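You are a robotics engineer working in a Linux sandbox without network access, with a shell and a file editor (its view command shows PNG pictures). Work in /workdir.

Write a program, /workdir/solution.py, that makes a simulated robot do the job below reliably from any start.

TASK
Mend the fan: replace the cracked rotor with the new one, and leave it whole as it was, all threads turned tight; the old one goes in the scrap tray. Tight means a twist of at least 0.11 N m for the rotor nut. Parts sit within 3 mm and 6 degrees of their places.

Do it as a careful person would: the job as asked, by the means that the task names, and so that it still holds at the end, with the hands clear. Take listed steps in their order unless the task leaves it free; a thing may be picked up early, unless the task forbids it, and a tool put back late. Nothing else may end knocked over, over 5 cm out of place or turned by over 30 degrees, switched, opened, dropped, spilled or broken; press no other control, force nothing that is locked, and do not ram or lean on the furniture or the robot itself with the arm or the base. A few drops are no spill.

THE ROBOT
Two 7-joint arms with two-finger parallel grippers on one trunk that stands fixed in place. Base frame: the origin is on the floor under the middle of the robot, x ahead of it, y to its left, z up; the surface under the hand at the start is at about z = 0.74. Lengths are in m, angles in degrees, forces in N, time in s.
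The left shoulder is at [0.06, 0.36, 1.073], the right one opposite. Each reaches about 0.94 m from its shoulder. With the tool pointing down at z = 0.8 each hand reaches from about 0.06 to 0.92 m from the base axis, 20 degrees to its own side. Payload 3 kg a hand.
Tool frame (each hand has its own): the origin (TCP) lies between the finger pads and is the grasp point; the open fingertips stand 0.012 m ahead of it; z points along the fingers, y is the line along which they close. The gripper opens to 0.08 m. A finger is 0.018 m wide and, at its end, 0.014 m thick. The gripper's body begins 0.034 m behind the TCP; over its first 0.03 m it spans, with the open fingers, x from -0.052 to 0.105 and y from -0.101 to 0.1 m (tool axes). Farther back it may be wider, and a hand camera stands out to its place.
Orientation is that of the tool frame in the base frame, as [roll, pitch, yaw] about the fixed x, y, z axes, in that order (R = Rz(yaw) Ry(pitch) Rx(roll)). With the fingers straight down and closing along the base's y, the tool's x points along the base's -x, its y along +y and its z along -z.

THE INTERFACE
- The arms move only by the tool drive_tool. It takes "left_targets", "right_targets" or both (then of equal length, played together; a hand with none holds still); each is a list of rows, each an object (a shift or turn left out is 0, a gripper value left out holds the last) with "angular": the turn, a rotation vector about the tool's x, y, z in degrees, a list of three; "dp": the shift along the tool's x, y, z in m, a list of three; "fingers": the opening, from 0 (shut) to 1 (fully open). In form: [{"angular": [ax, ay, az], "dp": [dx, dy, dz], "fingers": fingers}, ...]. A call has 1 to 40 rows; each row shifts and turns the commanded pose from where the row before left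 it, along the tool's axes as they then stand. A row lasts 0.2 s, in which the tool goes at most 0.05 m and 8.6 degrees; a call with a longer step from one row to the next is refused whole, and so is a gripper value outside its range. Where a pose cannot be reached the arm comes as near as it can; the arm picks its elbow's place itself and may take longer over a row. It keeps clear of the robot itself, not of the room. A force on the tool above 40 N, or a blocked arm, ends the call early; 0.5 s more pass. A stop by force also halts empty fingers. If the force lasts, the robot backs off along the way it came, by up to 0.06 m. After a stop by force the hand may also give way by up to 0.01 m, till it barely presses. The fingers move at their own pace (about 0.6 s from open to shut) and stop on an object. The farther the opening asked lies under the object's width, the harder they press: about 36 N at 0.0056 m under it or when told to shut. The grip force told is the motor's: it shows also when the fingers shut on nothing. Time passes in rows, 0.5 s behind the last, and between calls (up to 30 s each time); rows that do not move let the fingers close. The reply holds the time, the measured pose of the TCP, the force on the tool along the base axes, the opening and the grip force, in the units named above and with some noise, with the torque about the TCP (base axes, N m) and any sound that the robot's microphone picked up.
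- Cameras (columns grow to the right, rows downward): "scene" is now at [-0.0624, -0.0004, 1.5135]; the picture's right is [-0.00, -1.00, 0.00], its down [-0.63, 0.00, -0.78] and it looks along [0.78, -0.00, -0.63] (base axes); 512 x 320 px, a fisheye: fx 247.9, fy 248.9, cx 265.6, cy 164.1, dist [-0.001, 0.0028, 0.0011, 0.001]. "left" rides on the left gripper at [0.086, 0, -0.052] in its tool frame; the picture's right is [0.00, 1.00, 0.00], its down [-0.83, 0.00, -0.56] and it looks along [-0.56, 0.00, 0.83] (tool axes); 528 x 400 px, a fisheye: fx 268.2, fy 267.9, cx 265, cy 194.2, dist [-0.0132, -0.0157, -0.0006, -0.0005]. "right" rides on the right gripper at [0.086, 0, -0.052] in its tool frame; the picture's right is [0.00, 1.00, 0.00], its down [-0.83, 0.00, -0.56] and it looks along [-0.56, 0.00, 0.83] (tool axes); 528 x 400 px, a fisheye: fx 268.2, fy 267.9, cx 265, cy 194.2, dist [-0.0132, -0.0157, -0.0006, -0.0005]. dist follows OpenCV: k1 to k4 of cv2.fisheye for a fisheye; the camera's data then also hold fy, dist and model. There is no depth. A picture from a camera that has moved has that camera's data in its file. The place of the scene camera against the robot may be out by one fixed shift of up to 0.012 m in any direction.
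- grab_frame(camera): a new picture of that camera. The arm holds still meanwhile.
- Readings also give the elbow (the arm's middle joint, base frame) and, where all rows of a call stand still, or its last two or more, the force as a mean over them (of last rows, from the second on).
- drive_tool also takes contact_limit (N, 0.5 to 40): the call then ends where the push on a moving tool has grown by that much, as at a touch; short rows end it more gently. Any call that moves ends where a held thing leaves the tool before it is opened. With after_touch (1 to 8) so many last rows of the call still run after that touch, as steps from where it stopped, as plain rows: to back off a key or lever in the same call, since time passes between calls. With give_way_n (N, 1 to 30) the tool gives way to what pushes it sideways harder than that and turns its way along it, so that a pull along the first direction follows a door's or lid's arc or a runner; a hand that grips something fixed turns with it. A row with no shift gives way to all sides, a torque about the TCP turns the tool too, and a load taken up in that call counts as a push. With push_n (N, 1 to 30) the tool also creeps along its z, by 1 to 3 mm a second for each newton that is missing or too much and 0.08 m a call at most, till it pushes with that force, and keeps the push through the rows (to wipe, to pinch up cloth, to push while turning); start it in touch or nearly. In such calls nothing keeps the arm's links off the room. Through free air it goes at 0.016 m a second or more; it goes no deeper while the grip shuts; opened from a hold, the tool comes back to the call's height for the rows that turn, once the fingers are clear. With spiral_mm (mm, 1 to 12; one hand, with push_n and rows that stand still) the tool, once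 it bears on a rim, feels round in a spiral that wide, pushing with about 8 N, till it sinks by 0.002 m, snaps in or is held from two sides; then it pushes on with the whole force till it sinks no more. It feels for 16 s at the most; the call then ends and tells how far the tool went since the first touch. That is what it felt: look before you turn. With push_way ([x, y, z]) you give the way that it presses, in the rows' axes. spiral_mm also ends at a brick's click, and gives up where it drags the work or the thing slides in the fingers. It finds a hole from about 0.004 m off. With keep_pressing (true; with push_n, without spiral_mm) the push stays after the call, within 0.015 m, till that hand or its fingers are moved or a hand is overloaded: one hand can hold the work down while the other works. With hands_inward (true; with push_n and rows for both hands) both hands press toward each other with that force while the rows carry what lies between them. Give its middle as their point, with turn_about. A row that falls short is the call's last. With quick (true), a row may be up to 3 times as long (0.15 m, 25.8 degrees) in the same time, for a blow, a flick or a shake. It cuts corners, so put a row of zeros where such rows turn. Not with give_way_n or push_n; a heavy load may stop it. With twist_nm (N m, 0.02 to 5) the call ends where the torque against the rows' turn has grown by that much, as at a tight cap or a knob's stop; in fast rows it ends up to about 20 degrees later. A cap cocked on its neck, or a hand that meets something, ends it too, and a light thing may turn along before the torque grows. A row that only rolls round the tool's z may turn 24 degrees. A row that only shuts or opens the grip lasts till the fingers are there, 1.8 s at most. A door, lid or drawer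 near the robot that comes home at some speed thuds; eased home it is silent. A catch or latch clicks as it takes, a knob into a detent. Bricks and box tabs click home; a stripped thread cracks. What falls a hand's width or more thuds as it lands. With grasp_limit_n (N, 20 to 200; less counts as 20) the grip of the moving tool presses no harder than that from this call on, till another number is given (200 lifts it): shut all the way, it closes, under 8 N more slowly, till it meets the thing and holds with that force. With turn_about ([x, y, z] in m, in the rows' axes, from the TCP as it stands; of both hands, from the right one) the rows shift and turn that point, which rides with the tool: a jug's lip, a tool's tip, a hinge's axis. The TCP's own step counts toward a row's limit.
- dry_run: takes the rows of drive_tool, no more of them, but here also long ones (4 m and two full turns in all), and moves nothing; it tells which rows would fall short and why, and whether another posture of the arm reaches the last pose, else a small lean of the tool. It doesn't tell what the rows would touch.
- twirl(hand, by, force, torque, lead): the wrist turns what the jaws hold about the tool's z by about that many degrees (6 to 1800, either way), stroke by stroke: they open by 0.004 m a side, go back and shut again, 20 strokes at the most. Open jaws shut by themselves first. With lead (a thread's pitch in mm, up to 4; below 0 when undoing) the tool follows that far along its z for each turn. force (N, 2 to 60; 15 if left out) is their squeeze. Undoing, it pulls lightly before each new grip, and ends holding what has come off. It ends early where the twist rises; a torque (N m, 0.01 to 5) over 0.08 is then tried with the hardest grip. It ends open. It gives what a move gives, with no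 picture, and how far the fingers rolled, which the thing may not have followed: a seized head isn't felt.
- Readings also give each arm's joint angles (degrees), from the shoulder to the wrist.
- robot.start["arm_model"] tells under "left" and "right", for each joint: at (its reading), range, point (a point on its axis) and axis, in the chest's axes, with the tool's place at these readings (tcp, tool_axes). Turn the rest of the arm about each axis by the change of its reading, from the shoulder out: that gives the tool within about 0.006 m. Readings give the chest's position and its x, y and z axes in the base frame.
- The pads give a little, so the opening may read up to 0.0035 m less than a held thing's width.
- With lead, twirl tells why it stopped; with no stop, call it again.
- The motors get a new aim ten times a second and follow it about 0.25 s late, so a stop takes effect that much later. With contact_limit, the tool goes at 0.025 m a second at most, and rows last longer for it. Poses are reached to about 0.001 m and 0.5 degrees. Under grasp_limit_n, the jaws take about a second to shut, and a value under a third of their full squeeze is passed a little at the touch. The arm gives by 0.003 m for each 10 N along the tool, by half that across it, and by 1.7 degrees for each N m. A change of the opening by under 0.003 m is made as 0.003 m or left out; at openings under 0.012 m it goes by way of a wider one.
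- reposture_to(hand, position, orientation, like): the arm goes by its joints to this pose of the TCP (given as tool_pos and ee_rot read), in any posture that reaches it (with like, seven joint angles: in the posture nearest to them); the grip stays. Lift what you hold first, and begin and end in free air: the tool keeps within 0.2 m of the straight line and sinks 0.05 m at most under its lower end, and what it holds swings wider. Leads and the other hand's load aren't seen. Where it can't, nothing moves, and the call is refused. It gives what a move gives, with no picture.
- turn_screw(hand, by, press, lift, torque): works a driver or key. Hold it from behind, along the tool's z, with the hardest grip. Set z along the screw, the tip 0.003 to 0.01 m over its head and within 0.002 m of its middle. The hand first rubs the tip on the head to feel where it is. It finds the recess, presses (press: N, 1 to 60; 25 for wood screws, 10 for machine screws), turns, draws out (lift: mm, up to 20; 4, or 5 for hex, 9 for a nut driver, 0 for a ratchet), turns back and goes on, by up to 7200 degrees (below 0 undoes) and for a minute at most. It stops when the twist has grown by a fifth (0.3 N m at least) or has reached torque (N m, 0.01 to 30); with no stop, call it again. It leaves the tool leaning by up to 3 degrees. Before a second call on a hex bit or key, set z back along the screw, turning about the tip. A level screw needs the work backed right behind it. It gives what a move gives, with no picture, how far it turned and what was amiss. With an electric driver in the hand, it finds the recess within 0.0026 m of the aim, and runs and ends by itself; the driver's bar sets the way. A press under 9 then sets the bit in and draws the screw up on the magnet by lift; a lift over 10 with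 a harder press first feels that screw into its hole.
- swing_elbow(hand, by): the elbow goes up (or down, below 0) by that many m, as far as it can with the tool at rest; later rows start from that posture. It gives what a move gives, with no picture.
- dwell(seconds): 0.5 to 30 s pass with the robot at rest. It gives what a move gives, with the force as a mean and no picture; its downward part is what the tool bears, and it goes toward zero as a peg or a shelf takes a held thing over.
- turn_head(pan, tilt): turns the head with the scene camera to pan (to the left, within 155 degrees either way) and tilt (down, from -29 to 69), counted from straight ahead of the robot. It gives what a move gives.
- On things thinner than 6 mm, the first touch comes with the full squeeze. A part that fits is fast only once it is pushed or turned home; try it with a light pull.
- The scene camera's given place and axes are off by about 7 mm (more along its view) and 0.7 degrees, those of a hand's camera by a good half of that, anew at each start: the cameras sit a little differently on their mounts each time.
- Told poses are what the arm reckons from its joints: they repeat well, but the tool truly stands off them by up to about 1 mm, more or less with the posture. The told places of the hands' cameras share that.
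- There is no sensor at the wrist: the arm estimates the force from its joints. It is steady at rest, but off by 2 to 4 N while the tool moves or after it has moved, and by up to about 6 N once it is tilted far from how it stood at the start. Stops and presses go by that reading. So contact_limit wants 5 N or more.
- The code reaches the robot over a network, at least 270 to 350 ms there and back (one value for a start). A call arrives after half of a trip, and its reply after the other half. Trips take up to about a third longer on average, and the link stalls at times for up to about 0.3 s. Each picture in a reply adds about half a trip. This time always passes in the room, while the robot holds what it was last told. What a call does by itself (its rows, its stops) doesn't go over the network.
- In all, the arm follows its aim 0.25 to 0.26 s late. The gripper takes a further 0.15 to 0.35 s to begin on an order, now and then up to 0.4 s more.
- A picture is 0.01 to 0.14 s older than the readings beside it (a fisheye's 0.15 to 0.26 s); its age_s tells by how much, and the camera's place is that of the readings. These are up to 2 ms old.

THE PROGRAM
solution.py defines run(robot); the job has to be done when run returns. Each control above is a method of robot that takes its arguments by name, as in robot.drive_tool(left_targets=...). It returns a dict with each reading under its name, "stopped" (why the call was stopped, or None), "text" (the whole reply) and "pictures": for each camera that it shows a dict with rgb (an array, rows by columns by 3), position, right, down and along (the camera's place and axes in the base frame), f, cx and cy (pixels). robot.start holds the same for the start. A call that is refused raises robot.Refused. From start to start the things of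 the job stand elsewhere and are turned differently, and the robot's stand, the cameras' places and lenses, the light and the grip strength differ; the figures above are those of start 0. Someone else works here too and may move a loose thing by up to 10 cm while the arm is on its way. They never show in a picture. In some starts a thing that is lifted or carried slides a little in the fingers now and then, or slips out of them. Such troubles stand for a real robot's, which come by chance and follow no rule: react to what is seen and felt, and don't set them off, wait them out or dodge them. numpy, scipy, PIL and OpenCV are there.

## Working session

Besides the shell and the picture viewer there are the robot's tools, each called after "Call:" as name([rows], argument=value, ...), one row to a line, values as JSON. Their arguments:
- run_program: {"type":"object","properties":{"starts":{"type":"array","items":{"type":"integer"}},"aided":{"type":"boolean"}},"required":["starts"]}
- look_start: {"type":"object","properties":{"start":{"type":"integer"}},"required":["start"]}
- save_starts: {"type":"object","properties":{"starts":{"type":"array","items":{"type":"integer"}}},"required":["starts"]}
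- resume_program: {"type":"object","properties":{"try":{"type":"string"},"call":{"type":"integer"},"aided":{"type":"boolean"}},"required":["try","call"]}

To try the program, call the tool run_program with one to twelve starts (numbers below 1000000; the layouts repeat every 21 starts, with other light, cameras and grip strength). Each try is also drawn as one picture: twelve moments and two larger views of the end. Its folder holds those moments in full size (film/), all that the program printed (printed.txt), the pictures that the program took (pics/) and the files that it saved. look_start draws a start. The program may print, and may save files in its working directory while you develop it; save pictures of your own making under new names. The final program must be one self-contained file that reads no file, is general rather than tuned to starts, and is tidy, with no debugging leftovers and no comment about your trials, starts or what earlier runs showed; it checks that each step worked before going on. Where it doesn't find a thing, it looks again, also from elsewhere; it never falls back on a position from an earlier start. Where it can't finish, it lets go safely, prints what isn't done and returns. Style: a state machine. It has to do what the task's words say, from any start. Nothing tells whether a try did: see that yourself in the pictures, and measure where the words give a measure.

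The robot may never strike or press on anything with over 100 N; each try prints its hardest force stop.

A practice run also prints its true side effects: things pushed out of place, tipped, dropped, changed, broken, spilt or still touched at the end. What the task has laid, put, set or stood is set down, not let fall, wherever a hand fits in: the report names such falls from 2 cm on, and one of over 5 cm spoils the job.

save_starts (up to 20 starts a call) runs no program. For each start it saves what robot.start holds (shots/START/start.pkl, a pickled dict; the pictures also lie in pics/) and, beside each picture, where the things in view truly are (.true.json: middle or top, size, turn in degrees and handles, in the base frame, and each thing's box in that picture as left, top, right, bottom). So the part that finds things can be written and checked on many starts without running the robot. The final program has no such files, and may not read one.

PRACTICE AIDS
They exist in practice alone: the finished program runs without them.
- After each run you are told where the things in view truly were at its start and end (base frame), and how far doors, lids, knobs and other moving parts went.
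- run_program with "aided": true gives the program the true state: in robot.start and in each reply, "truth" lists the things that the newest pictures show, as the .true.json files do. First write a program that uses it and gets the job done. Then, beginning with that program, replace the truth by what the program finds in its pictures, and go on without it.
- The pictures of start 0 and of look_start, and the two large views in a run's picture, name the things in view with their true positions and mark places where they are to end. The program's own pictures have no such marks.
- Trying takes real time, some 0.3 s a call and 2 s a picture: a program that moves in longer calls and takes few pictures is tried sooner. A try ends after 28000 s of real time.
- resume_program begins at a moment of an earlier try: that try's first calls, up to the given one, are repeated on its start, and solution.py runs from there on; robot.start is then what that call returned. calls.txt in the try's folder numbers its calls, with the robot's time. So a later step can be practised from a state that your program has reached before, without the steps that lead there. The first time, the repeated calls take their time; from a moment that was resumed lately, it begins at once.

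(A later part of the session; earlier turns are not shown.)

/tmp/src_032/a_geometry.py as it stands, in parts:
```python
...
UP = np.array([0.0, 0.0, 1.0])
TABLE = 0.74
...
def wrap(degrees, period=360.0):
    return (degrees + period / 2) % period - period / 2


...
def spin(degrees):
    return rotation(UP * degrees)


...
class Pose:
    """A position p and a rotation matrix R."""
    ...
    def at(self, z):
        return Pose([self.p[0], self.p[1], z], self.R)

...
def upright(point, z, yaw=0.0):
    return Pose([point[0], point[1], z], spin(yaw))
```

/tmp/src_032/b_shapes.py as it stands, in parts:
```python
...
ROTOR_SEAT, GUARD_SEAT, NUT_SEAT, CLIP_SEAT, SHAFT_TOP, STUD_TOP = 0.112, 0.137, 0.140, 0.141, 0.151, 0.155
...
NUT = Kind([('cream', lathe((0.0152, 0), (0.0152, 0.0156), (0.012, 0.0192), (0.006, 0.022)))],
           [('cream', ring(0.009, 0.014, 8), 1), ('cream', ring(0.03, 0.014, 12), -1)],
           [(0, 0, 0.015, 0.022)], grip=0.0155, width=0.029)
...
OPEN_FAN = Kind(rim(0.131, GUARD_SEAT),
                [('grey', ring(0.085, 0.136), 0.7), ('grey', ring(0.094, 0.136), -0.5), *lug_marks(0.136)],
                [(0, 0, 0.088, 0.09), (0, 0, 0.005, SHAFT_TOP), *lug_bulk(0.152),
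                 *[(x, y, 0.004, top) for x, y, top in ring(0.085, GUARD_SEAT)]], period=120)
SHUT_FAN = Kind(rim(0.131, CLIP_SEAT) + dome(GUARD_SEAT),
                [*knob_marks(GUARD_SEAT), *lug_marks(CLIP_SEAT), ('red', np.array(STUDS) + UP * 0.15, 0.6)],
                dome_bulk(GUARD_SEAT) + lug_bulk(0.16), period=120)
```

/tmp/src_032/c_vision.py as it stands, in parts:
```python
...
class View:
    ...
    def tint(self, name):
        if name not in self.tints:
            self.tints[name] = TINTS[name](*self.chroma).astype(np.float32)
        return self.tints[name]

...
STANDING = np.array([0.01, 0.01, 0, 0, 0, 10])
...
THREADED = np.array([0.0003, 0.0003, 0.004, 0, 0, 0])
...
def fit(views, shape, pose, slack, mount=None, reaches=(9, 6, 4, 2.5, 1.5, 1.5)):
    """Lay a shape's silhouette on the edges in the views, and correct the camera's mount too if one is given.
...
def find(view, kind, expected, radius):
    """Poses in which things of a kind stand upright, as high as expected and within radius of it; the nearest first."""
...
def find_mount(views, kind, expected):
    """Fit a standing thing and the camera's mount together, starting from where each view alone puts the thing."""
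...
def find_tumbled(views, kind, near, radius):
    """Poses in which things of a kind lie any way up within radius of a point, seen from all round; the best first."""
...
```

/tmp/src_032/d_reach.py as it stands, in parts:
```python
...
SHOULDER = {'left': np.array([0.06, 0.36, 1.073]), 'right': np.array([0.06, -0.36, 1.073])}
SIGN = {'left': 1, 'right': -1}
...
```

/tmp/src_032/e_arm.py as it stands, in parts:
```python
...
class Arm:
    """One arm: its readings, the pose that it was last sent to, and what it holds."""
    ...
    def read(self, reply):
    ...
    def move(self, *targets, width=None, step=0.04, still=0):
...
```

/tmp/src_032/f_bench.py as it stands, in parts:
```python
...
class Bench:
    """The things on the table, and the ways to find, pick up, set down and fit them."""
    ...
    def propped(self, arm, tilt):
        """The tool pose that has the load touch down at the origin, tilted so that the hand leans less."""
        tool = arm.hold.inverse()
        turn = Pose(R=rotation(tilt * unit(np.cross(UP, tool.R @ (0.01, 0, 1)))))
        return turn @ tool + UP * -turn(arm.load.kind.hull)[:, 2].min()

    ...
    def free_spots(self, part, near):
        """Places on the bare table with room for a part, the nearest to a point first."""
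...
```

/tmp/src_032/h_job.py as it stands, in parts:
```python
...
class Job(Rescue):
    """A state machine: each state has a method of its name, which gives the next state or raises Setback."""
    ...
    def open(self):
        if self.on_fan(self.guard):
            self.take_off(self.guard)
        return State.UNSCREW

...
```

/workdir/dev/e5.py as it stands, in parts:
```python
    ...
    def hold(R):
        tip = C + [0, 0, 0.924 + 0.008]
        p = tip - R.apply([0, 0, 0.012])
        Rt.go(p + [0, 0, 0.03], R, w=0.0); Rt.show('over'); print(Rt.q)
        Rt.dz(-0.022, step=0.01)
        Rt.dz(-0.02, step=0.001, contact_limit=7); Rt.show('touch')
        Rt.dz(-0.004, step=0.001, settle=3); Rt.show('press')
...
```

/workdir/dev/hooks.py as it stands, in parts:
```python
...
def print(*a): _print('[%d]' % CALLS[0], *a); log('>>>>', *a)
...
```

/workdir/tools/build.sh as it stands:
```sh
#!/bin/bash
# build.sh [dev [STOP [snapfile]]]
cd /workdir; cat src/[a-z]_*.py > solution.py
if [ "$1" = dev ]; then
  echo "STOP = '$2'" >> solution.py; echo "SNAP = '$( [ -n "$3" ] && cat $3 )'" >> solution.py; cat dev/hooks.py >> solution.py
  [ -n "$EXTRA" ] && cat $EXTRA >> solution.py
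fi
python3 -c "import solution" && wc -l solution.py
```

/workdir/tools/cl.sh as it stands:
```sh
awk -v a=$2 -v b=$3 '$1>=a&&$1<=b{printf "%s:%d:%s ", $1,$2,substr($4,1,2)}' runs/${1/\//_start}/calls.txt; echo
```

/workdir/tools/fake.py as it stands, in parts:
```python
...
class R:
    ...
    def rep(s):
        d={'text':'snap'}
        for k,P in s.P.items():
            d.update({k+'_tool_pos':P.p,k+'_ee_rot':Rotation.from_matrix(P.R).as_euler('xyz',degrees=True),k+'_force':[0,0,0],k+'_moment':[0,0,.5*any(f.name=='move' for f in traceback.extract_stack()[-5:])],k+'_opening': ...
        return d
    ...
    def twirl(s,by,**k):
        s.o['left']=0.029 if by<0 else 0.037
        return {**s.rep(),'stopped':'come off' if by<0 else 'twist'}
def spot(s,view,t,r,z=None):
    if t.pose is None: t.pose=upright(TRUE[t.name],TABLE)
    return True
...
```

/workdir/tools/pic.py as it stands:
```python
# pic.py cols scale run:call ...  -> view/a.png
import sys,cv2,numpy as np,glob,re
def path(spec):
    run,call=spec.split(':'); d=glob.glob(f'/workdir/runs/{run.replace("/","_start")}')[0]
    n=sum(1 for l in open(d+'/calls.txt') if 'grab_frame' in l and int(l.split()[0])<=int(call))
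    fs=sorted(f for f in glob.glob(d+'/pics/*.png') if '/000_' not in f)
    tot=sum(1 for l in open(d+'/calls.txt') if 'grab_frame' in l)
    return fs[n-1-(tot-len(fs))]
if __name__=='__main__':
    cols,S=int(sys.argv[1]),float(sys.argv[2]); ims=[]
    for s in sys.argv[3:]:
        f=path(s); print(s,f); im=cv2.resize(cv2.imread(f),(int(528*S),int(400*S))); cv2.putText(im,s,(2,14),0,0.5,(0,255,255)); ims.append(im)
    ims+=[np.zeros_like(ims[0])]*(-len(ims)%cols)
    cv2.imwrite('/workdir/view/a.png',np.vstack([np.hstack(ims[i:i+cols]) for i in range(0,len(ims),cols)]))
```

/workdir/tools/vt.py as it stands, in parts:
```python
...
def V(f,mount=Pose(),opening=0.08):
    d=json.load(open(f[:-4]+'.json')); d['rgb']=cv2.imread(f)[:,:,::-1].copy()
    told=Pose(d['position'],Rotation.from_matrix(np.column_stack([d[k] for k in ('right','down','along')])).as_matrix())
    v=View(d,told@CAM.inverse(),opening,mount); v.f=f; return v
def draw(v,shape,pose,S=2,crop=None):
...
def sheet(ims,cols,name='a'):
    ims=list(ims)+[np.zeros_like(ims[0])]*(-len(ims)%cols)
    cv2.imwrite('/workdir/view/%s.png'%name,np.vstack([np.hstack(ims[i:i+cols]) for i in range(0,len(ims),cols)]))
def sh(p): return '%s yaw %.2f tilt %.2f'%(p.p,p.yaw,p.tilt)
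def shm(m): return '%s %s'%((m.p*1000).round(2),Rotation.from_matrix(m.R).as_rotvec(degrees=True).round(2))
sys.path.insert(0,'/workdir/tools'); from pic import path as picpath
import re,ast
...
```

View /workdir/view/a.png

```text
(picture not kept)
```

```bash
cd /workdir; cat >> tools/vt.py <<'E'
def grabs(run): return [int(l.split()[0]) for l in open(f'/workdir/runs/{run.replace("/","_start")}/calls.txt') if 'grab_frame' in l]
def left_mount(run):
    """fan pose and left mount of a clean run"""
    g=grabs(run); v=V(picpath(f'{run}:{g[2]}'),None); pose=find(v,SHUT_FAN,upright(v.tool.p,TABLE),0.1)[0].at(TABLE)
    pose=Pose(pose.p,spin(wrap(pose.yaw,120)))
    pose,m,mount=find_mount([V(picpath(f'{run}:{c}'),None) for c in g[3:7]],SHUT_FAN,pose); return pose,mount
E
cat > tools/t29.py <<'E'
exec(open('/workdir/tools/vt.py').read())
run='032/180'; fan,mount=left_mount(run); print(sh(fan),shm(mount))
ims=[]
v=V(picpath(run+':197'),mount); fan,m,_=fit([v],OPEN_FAN.shape,fan,STANDING); print(sh(fan),m)
v=V(picpath(run+':215'),mount,0.046); fan,m,_=fit([v],OPEN_FAN.shape,fan,STANDING); print(sh(fan),m, v.tool.p)
for r in (0,0.002,0.004,0.006,0.008):
    p,m,_=fit([v],NUT.shape,fan+UP*(NUT_SEAT+r),THREADED); print(r,sh(p),m); ims.append(draw(v,NUT.shape,p,3,360))
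t=cv2.cvtColor((v.tint('cream')*255).astype(np.uint8),cv2.COLOR_GRAY2BGR); v.picture=dict(v.picture,rgb=t); ims.append(draw(v,NUT.shape,p,3,360))
vs=[V(picpath(f'{run}:{c}'),mount) for c in (225,227,229,231)]
ps=find_tumbled(vs,NUT,fan.p+UP*0.145,0.025)
for p in ps[:4]: print(sh(p))
ims+=[draw(v,NUT.shape,ps[0],3,360) for v in vs]
sheet(ims,5)
E
python3 tools/t29.py
```

```text
Traceback (most recent call last):
  File "/workdir/tools/t29.py", line 2, in <module>
    run='032/180'; fan,mount=left_mount(run); print(sh(fan),shm(mount))
                             ~~~~~~~~~~^^^^^
  File "<string>", line 39, in left_mount
IndexError: list index out of range
```

View /workdir/view/a.png

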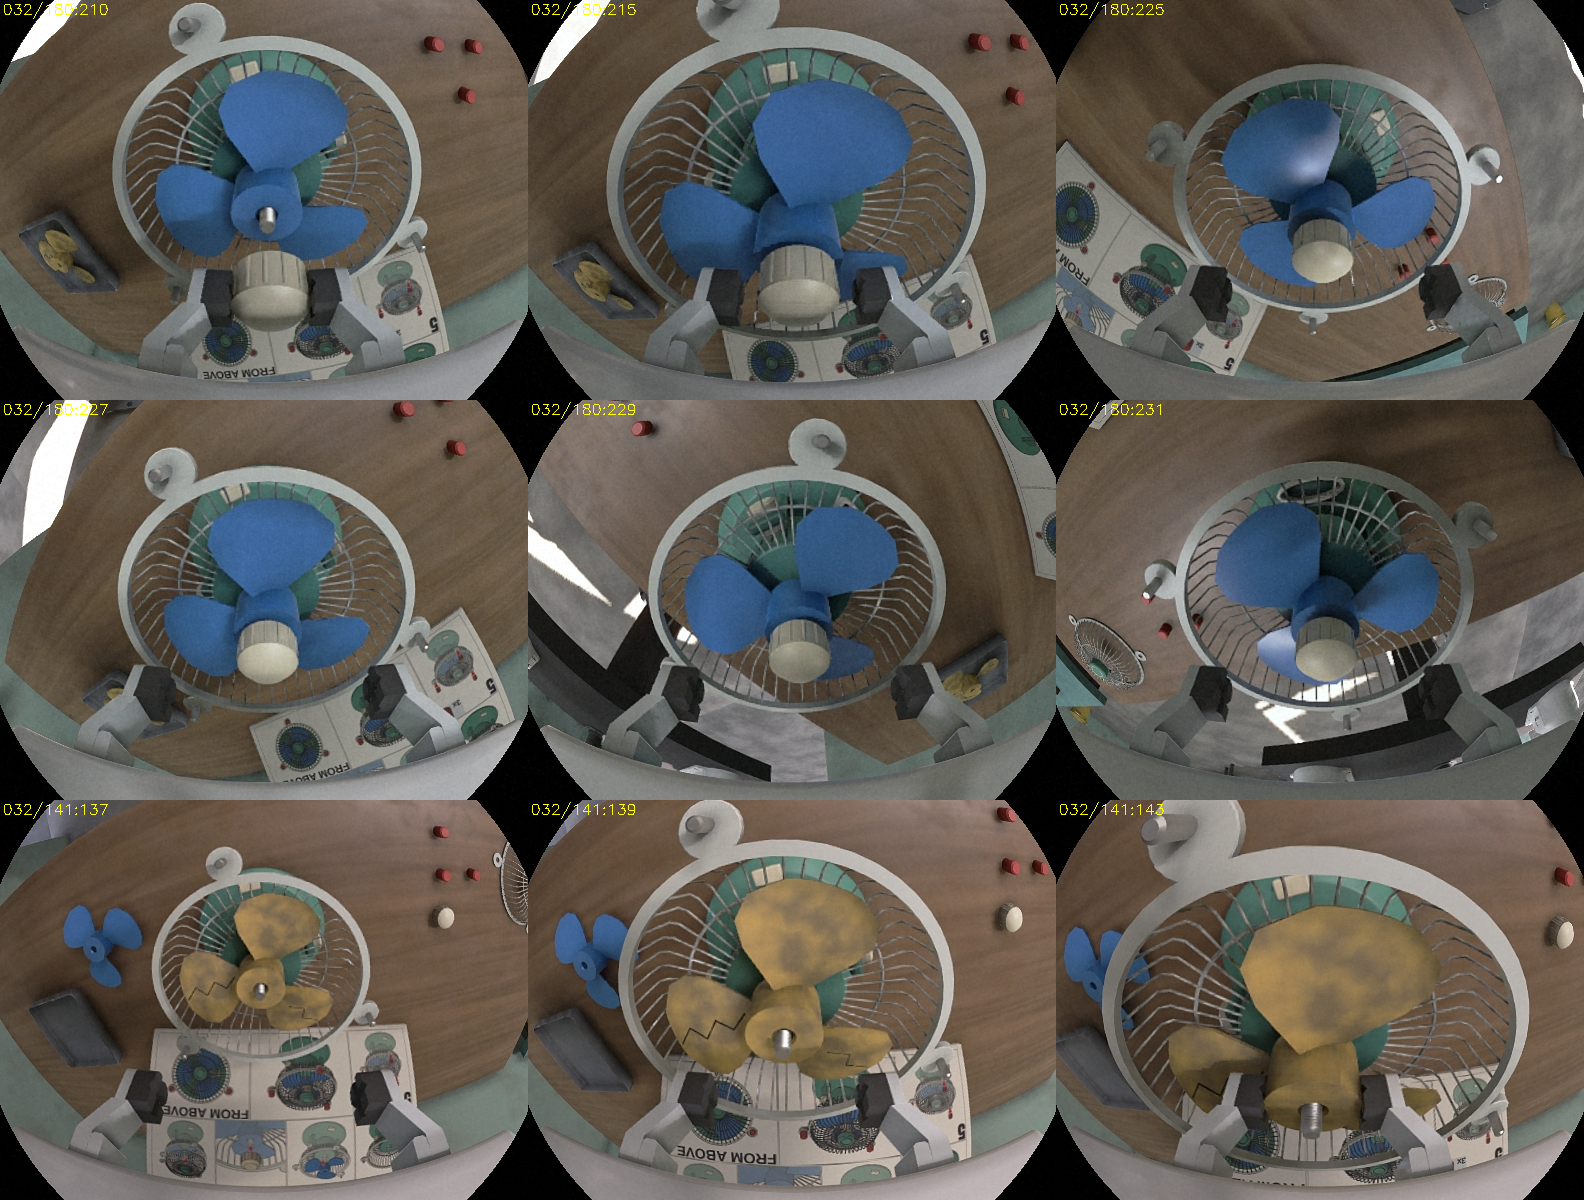

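```bash
cd /workdir; cat > tools/replay.py <<'E'
# replay the pictures of a run through the program (contacts are faked): j=replay('032/141',143)
src=open('/workdir/tools/fake.py').read()
exec(src[:src.index('def spot(')])
import glob
sys.path.insert(0,'/workdir/tools'); from pic import path as picpath
np.set_printoptions(suppress=True,precision=4,linewidth=200)
vt=open('/workdir/tools/vt.py').read(); exec(vt[vt.index('CAM='):vt.index('sys.path')])
def grasp(s,arm,part,w=None): arm.robot.o[arm.side]=arm.opening=w or part.kind.width
def sink(s,z,beyond=0,limit=6,step=0): s.move(s.aim.at(z)); return 0
Bench.grasp=grasp; Arm.sink=sink; Arm.bear_down=lambda s,t,f,stride:s.move(t)
class End(BaseException): pass
class RR(R):
    def __init__(s,run,last):
        s.run,s.last=run,last; s.L=[l.split() for l in open(f'/workdir/runs/{run.replace("/","_start")}/calls.txt')]
        s.g=[int(l[0]) for l in s.L if 'grab' in l[3]]; s.tw=[int(l[0]) for l in s.L if 'twirl' in l[3]]; s.call=0
        s.P={k:V(picpath(f'{run}:{c}')).tool for k,c in (('left',1),('right',2))}; s.o={k:0.08 for k in SIGN}; s.n=s.rows=0; s.start=s.rep(); s.m=[0]*9
    def dry_run(s,**k): return {'text':''}
    def twirl(s,by,**k):
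        t=s.tw.pop(0); end=not s.tw or s.tw[0]-t>8
        s.o['left']=0.029 if by<0 and end else 0.037
        return {**s.rep(),'stopped':('come off' if by<0 else 'twist') if end else ''}
def look(a):
    r=a.robot
    if not r.g or r.g[0]>r.last: raise End
    r.call=r.g.pop(0); f=picpath(f'{r.run}:{r.call}'); assert a.side in f,(f,r.call)
    v=V(f,a.mount,a.opening)
    if np.linalg.norm(v.tool.p-a.pose.p)>0.012: print('   (off track at',r.call,v.tool.p,a.pose.p,')')
    r.P[a.side]=a.pose=a.aim=v.tool; r.view=v; return v
Arm.look=look
def replay(run,last=9999,tries=8):
    j=Job(RR(run,last)); j.TRIES=tries; j.withdraw=lambda:None
    try: j.run()
    except End: pass
    return j
E
cat > tools/t29.py <<'E'
exec(open('/workdir/tools/replay.py').read())
run='032/180'; j=replay(run,215); v=j.robot.view; fan=j.fan.pose; mount=j.left.mount; print(sh(fan),shm(mount),v.tool.p)
ims=[]
for r in (0,0.002,0.004,0.006,0.008):
    p,m,_=fit([v],NUT.shape,fan+UP*(NUT_SEAT+r),THREADED); print(r,sh(p),m); ims.append(draw(v,NUT.shape,p,3,360))
t=cv2.cvtColor((v.tint('cream')*255).astype(np.uint8),cv2.COLOR_GRAY2BGR); v.picture=dict(v.picture,rgb=t); ims.append(draw(v,NUT.shape,p,3,360))
vs=[V(picpath(f'{run}:{c}'),mount) for c in (225,227,229,231)]
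ps=find_tumbled(vs,NUT,fan.p+UP*0.145,0.025)
for p in ps[:4]: print(sh(p))
ims+=[draw(v,NUT.shape,ps[0],3,360) for v in vs]
sheet(ims,5)
E
python3 tools/t29.py 2>&1 | tail -30 | cut -c1-200; bash tools/cl.sh 032/180 1 40
```

```text
   (off track at 84 [0.7192 0.3316 0.7912] [0.72   0.35   0.7912] )
While trying to turn the nut on tight: the nut is not on the shaft.
Traceback (most recent call last):
  File "/workdir/tools/t29.py", line 2, in <module>
    run='032/180'; j=replay(run,215); v=j.robot.view; fan=j.fan.pose; mount=j.left.mount; print(sh(fan),shm(mount),v.tool.p)
                                        ^^^^^^^
AttributeError: 'Job' object has no attribute 'robot'
1:0:gr 2:0:gr 3:3:dr 4:6:dr 5:6:gr 6:9:dr 7:10:gr 8:14:dr 9:14:gr 10:18:dr 11:18:gr 12:22:dr 13:23:gr 14:27:dr 15:27:gr 16:36:dr 17:40:dr 18:40:gr 19:42:dr 20:42:gr 21:46:dr 22:47:gr 23:51:dr 24:51:gr 25:55:dr 26:55:gr 27:59:dr 28:60:gr 29:67:dr 30:68:gr 31:74:dr 32:74:gr 33:76:dr 34:78:dr 35:80:dr 36:80:gr 37:82:dr 38:89:dr 39:90:gr 40:92:dr 
```

```bash
cd /workdir; sed -i 's/j.robot.view/j.left.robot.view/' tools/t29.py; python3 tools/t29.py 2>&1 | tail -30 | cut -c1-200
```

```text
   (off track at 84 [0.7192 0.3316 0.7912] [0.72   0.35   0.7912] )
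While trying to turn the nut on tight: the nut is not on the shaft.
[0.7082 0.1011 0.74  ] yaw 0.31 tilt 0.00 [-2.3   2.85 -1.53] [0.23 0.34 0.25] [0.6979 0.1011 0.9004]
0 [0.7082 0.101  0.8797] yaw 0.31 tilt 0.00 0.328125
0.002 [0.7082 0.101  0.8827] yaw 0.31 tilt 0.00 0.375
0.004 [0.7082 0.101  0.8832] yaw 0.31 tilt 0.00 0.3125
0.006 [0.7082 0.1011 0.8836] yaw 0.31 tilt 0.00 0.21875
0.008 [0.7082 0.101  0.8875] yaw 0.31 tilt 0.00 0.17391304347826086
[0.698  0.1006 0.8852] yaw 163.75 tilt 0.74
[0.6981 0.1007 0.8852] yaw 50.67 tilt 0.45
[0.6981 0.1008 0.8852] yaw 31.47 tilt 0.47
[0.6967 0.1032 0.8851] yaw -16.94 tilt 16.39
```

View /workdir/view/a.png

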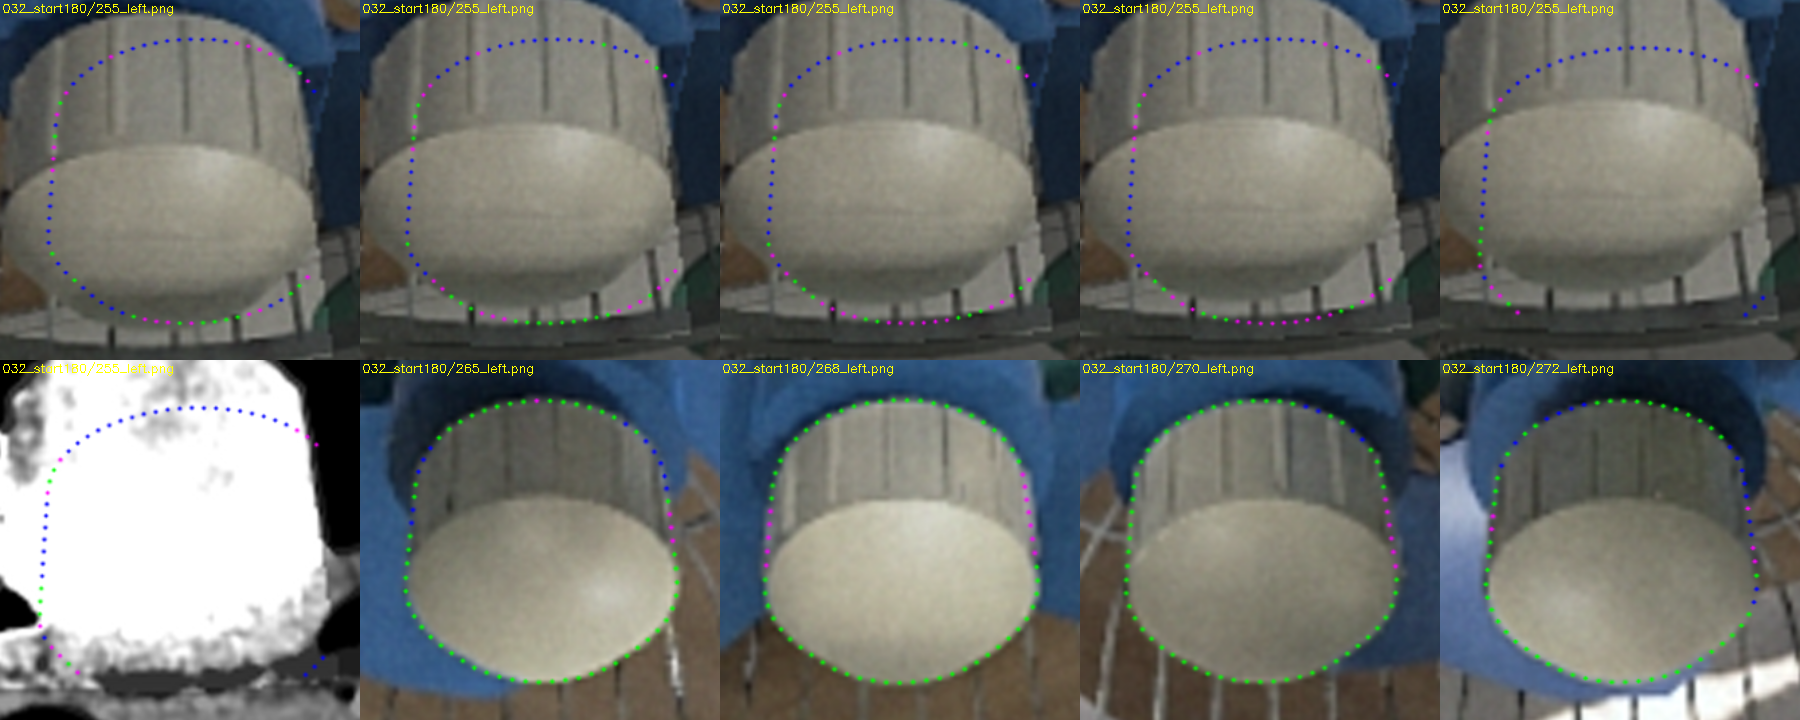

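```bash
cd /workdir; python3 - <<'E'
import glob,re,numpy as np,collections
D=collections.defaultdict(list)
for f in sorted(glob.glob('/workdir/runs/0[12]*/log.txt')):
    if int(f.split('/')[3][:3]) not in (19,20,21,22,24,27,28): continue
    prev=None;k=0
    for l in open(f):
        w=l.split()
        if len(w)>5 and w[0].isdigit() and w[2]=='L':
            p=np.array(eval(w[4]))
            if w[3].endswith('twirl'):
                D[(w[3],pn.split('.')[-2])].append((round(float(np.linalg.norm((p-prev)[:2]))*1000,1),f.split('/')[3].replace('_start','/')+':'+w[0]))
            prev=p; pn=w[3]
for k,v in D.items():
    v.sort(); print(k,len(v),np.percentile([a for a,_ in v],[50,90]),v[-4:])
E
grep -n twirl runs/021_start100/log.txt | cut -c1-330
cat > tools/t30.py <<'E'
exec(open('/workdir/tools/replay.py').read())
run='032/141'; j=replay(run,143,1); a=j.left
print(a.hold.p,[ (t,round(j.propped(a,t).R[2,1],2)) for t in (0,10)], len(j.free_spots(j.old,j.fan.pose.p)))
im=np.repeat(j.bare[...,None]*np.uint8(160),3,2).copy()
def px(p): return tuple(int(x) for x in ((p[:2]-j.cells[0,0,:2])/j.CELL)[::-1])
for t in j.things: cv2.circle(im,px(t.pose.p),int(t.kind.radius/j.CELL),(0,0,255),1)
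for s in j.free_spots(j.old,j.fan.pose.p): cv2.circle(im,px(s),1,(0,255,0),-1)
for k in SHOULDER: cv2.circle(im,px(SHOULDER[k]),int(0.82/j.CELL),(255,0,0),1)
sheet([cv2.resize(im[::-1,::-1],(600,600),interpolation=0)]+[cv2.resize(cv2.imread(picpath(f'{run}:{c}')),(600,600)) for c in (1,2)],3)
E
python3 tools/t30.py 2>&1 | tail | cut -c1-200
```

```text
('_run_code.unscrew.twirl', 'settle') 313 [0.9 1.6] [(2.2, '028/2:141'), (2.3, '020/7:125'), (2.3, '028/5:121'), (2.6, '019/3:129')]
('_run_code.screw.twirl', 'sink') 68 [0.75 1.53] [(1.9, '022/6:227'), (1.9, '024/0:254'), (2.6, '028/2:216'), (5.4, '020/34:231')]
('_run_code.screw.twirl', 'settle') 150 [1.  1.6] [(2.0, '020/41:227'), (2.0, '024/2:251'), (2.5, '020/36:202'), (2.5, '028/0:318')]
('_run_code.screw.twirl', 'thread_on') 2 [1.8  2.84] [(0.5, '019/15:172'), (3.1, '021/104:265')]
122:99 241.9 L _run_code.unscrew.twirl [0.7088,0.1494,0.8961] [-179.8,-0.1,-178.1] [-0.9,-0.2,0.8] Mz 0.01 o 0.0445 g 0.1 fingers rolled: -20.0 | strokes: 1
128:103 312.5 L _run_code.unscrew.twirl [0.7094,0.1497,0.8978] [179.7,-0.4,-77.5] [-1.3,1.1,-0.2] Mz 0.08 o 0.0452 g 0.0 fingers rolled: -840.0 | strokes: 6
134:107 385.8 L _run_code.unscrew.twirl [0.7093,0.1492,0.9027] [179.7,0.3,-77.4] [1.1,0.5,-0.2] Mz 0.0 o 0.0445 g 0.0 fingers rolled: -840.0 | strokes: 6
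140:111 429.0 L _run_code.unscrew.twirl [0.7093,0.1484,0.909] [180.0,0.2,-77.7] [0.1,0.4,1.0] Mz -0.07 o 0.0292 g 19.2 fingers rolled: -480.0 | strokes: 4 | stopped: it has come off its thread and is still held
242:187 630.0 L _run_code.screw.twirl [0.709,0.1493,0.9015] [-180.0,1.4,-15.5] [-0.3,-0.4,0.0] Mz 0.07 o 0.0456 g 0.1 fingers rolled: 720.0 | strokes: 5
248:191 703.0 L _run_code.screw.twirl [0.7092,0.1497,0.8967] [-180.0,0.7,61.4] [-0.3,0.3,0.4] Mz 0.21 o 0.0452 g 0.1 fingers rolled: 1000.0 | strokes: 7
254:195 756.4 L _run_code.screw.twirl [0.7088,0.1492,0.8946] [-180.0,0.6,142.6] [0.6,0.7,1.3] Mz 0.07 o 0.0456 g 0.0 fingers rolled: 419.0 | strokes: 6 | stopped: the twist at the wrist rose to the torque asked for
While trying to take the cracked rotor off: there is no room for the cracked rotor.
Not done: take the cracked rotor off; put the new rotor on; turn the nut on tight; put the guard back; press the clips home; lay the cracked rotor in the scrap tray.
[-0.0019 -0.0001  0.0289] [(0, np.float64(0.0)), (10, np.float64(-0.04))] 371
```

View /workdir/view/a.png

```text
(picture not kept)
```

```bash
cd /workdir; python3 tools/pic.py 4 0.9 $(for c in 93 107 109 116 126 129 139 141 148 150 154 157; do echo 032/143:$c; done) >/dev/null
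```

```text
(no output)
```

View /workdir/view/a.png

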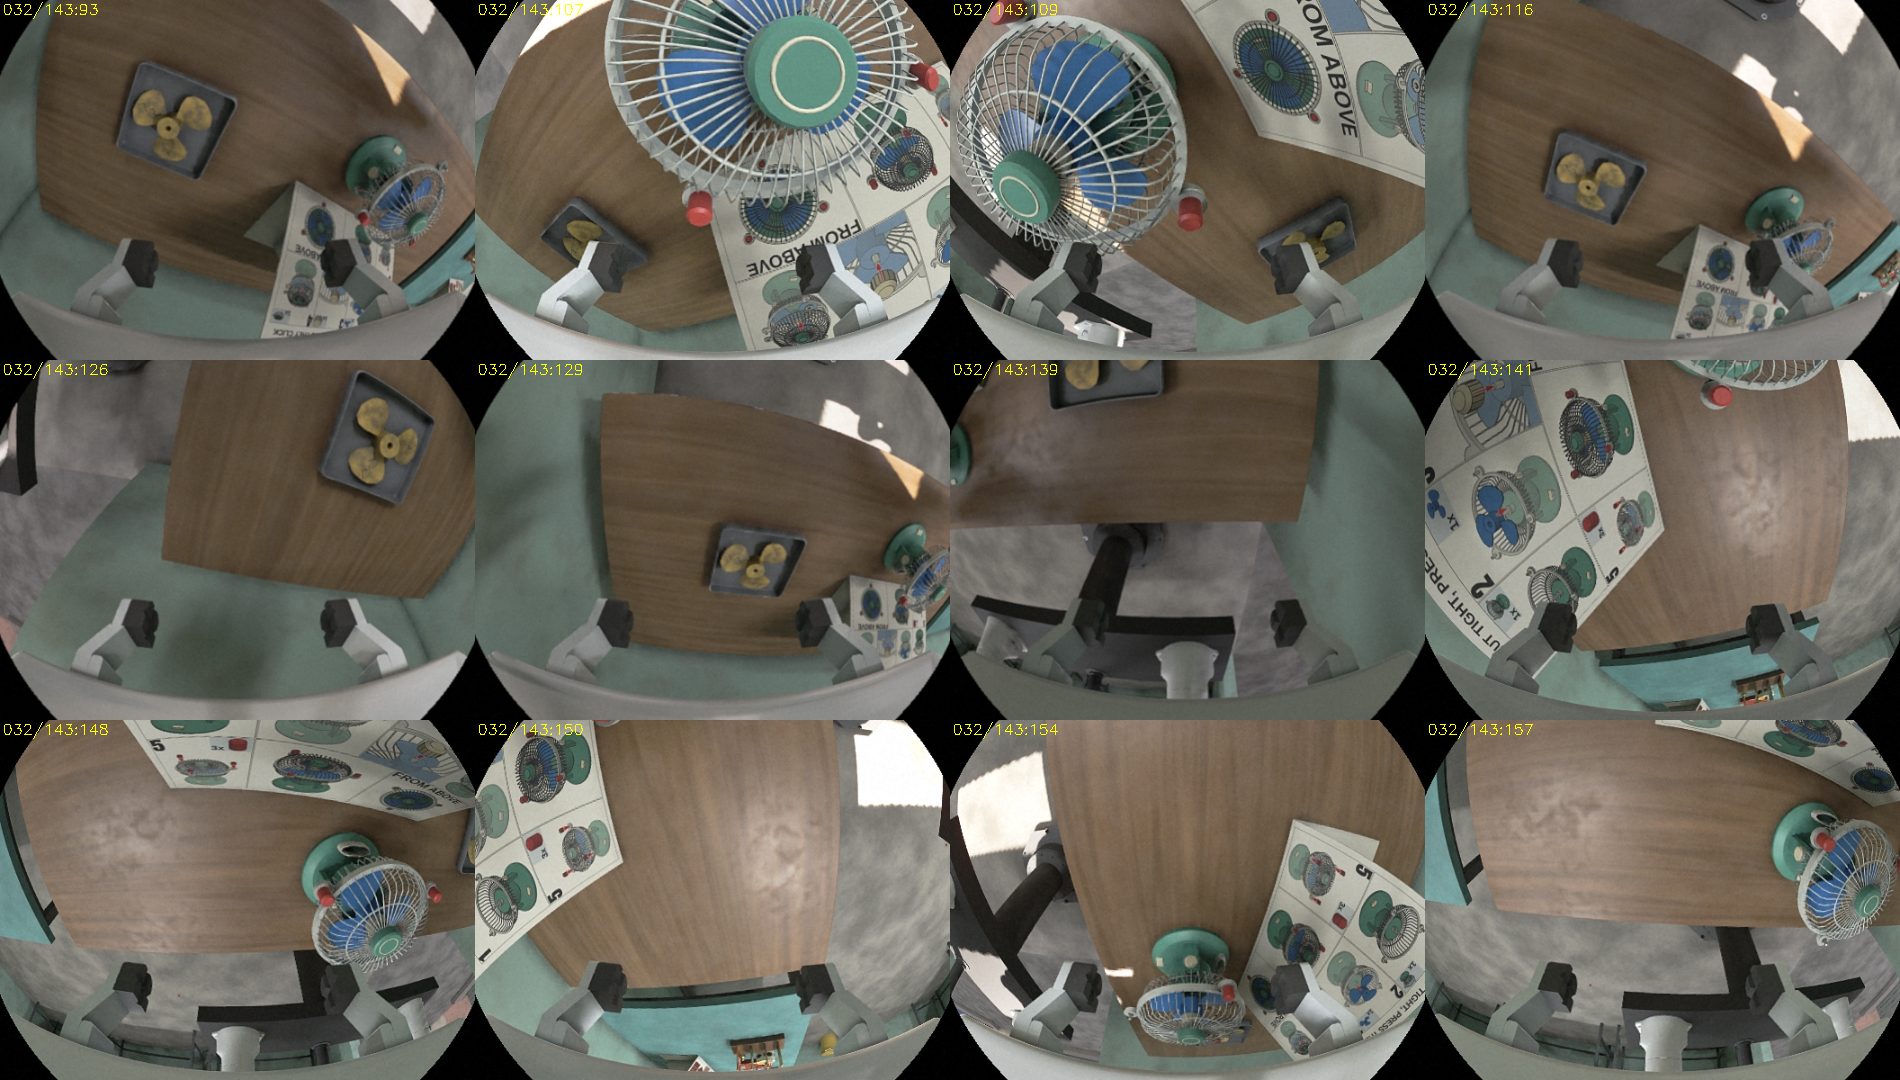

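```bash
cd /workdir; tools/build.sh dev UNSCREW; cat tools/lg.sh
```

```text
1749 solution.py
#!/bin/bash
# lg.sh run/start from to [width]
f=/workdir/runs/${1/\//_start}/log.txt
awk -v a=$2 -v b=$3 '/^[0-9]+ /{n=$1} n>=a && n<=b' $f | grep -v -e '^      T' -e grab_frame | cut -c1-${4:-200}
```

Call:
run_program(starts=[143], aided=true)

```text
start 143: the program ran to its end; ended at 272 s after 105 calls; force stops 0; side effects: none; picture: runs/033_start143/film.png
truly, at the start (base frame, m): new rotor middle [0.716, -0.057, 0.754], turned -177.0 degrees; front fan guard middle [0.699, 0.15, 0.901], turned -90.0 degrees; rotor nut middle [0.71, 0.15, 0.891], turned -90.0 degrees; guard clip middle [0.611, 0.15, 0.89], turned -90.0 degrees; guard clip middle [0.76, 0.064, 0.89], turned -90.0 degrees; guard clip middle [0.76, 0.236, 0.89], turned -90.0 degrees; cracked rotor middle [0.71, 0.143, 0.866], turned -90.0 degrees; scrap tray top [0.805, -0.25, 0.744], turned -90.0 degrees; little desk fan middle [0.699, 0.15, 0.816], turned -90.0 degrees; scrap tray middle [0.805, -0.25, 0.752], turned -90.0 degrees
truly, at the end (base frame, m): new rotor middle [0.716, -0.057, 0.754], turned -177.0 degrees; front fan guard middle [0.661, 0.598, 0.763], turned -15.0 degrees; rotor nut middle [0.71, 0.15, 0.891], turned -90.0 degrees; guard clip middle [0.663, 0.348, 0.749], turned -136.0 degrees; guard clip middle [0.662, 0.411, 0.749], turned -29.0 degrees; guard clip middle [0.721, 0.41, 0.749], turned -18.0 degrees; cracked rotor middle [0.71, 0.143, 0.866], turned -90.0 degrees; scrap tray top [0.805, -0.25, 0.744], turned -90.0 degrees
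```

```bash
cd /workdir; cat > solution.py <<'E'
def run(robot):
    print('\n'.join(l for l in robot.start['text'].split('\n') if not l.startswith(('right', 'chest', 'head'))))
    robot.grab_frame(camera='left')
    robot.grab_frame(camera='scene')
E
```

```text
(no output)
```

Call:
resume_program(try="032_start143", call=105)

```text
start 143: the program ran to its end; ended at 273 s after 2 calls; force stops 0; side effects: fn clip0 on the floor; picture: runs/034_start143/film.png
truly, at the start (base frame, m): new rotor middle [0.716, -0.057, 0.754], turned -177.0 degrees; front fan guard middle [0.699, 0.15, 0.901], turned -90.0 degrees; rotor nut middle [0.71, 0.15, 0.891], turned -90.0 degrees; guard clip middle [0.611, 0.15, 0.89], turned -90.0 degrees; guard clip middle [0.76, 0.064, 0.89], turned -90.0 degrees; guard clip middle [0.76, 0.236, 0.89], turned -90.0 degrees; cracked rotor middle [0.71, 0.143, 0.866], turned -90.0 degrees; scrap tray top [0.805, -0.25, 0.744], turned -90.0 degrees; little desk fan middle [0.699, 0.15, 0.816], turned -90.0 degrees; scrap tray middle [0.805, -0.25, 0.752], turned -90.0 degrees
truly, at the end (base frame, m): new rotor middle [0.716, -0.057, 0.754], turned -177.0 degrees; front fan guard middle [0.714, 0.376, 0.764], turned 82.0 degrees; rotor nut middle [0.71, 0.15, 0.891], turned -90.0 degrees; guard clip middle [0.619, 0.499, 0.749], turned -38.0 degrees; guard clip middle [0.783, 0.382, 0.749], turned 36.0 degrees; cracked rotor middle [0.71, 0.143, 0.866], turned -90.0 degrees; scrap tray top [0.805, -0.25, 0.744], turned -90.0 degrees; little desk fan middle [0.7, 0.15, 0.816], turned -90.0 degrees; fan leaflet middle [0.933, 0.206, 0.873], turned -96.0 degrees
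taken
```

Call:
resume_program(try="032_start143", call=133)

```text
start 143: the program ran to its end; ended at 372 s after 2 calls; force stops 1, the hardest at 46 N; side effects: fn clip0 on the floor; picture: runs/035_start143/film.png
truly, at the start (base frame, m): new rotor middle [0.716, -0.057, 0.754], turned -177.0 degrees; front fan guard middle [0.699, 0.15, 0.901], turned -90.0 degrees; rotor nut middle [0.71, 0.15, 0.891], turned -90.0 degrees; guard clip middle [0.611, 0.15, 0.89], turned -90.0 degrees; guard clip middle [0.76, 0.064, 0.89], turned -90.0 degrees; guard clip middle [0.76, 0.236, 0.89], turned -90.0 degrees; cracked rotor middle [0.71, 0.143, 0.866], turned -90.0 degrees; scrap tray top [0.805, -0.25, 0.744], turned -90.0 degrees; little desk fan middle [0.699, 0.15, 0.816], turned -90.0 degrees; scrap tray middle [0.805, -0.25, 0.752], turned -90.0 degrees
truly, at the end (base frame, m): new rotor middle [0.716, -0.057, 0.754], turned -177.0 degrees; front fan guard middle [0.682, 0.624, 0.763], turned 128.0 degrees; rotor nut middle [0.71, 0.15, 0.891], turned -90.0 degrees; guard clip middle [0.619, 0.499, 0.749], turned -38.0 degrees; guard clip middle [0.783, 0.382, 0.749], turned 36.0 degrees; cracked rotor middle [0.71, 0.143, 0.866], turned -90.0 degrees; scrap tray top [0.805, -0.25, 0.744], turned -90.0 degrees
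clock: 370.9
left_tool_pos: [0.5319, 0.6808, 0.8652]
left_ee_rot: [0.4, 70.7, -30.1]
left_force: [0.2, -4.6, 3.1]
left_moment: [-0.14, 0.24, 0.49]
left_opening: 0.0333
left_grasp_force: 0.0
left_joint angles: [-60.4, 49.4, 3.6, 112.9, 96.4, 105.4, -161.8]
left_elbow: [0.2091, 0.6129, 1.2161]
left joints allow a turn about the tool's z of: [40.0, -280.0]
stops so far: 1, the hardest at 46 N
stopped in row 9 (left hand): the force on the tool passed its limit at 46 N (the readings are from after the stop); the commanded pose is now the measured one
```

```bash
cd /workdir; tools/build.sh; python3 - <<'E'
exec(open('/workdir/tools/vt.py').read())
ims=[]
for r in ('034','035'):
    fs=sorted(glob.glob(f'/workdir/runs/{r}_start143/pics/*.png'))[-2:]+sorted(glob.glob(f'/workdir/runs/{r}_start143/film/*.png'))[-1:]; print(fs)
    ims+=[cv2.resize(cv2.imread(f),(600,420)) for f in fs]
sheet(ims,3)
E
```

```text
1672 solution.py
['/workdir/runs/034_start143/pics/135_left.png', '/workdir/runs/034_start143/pics/136_scene.png', '/workdir/runs/034_start143/film/11_273s.png']
['/workdir/runs/035_start143/pics/169_left.png', '/workdir/runs/035_start143/pics/170_scene.png', '/workdir/runs/035_start143/film/11_372s.png']
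```

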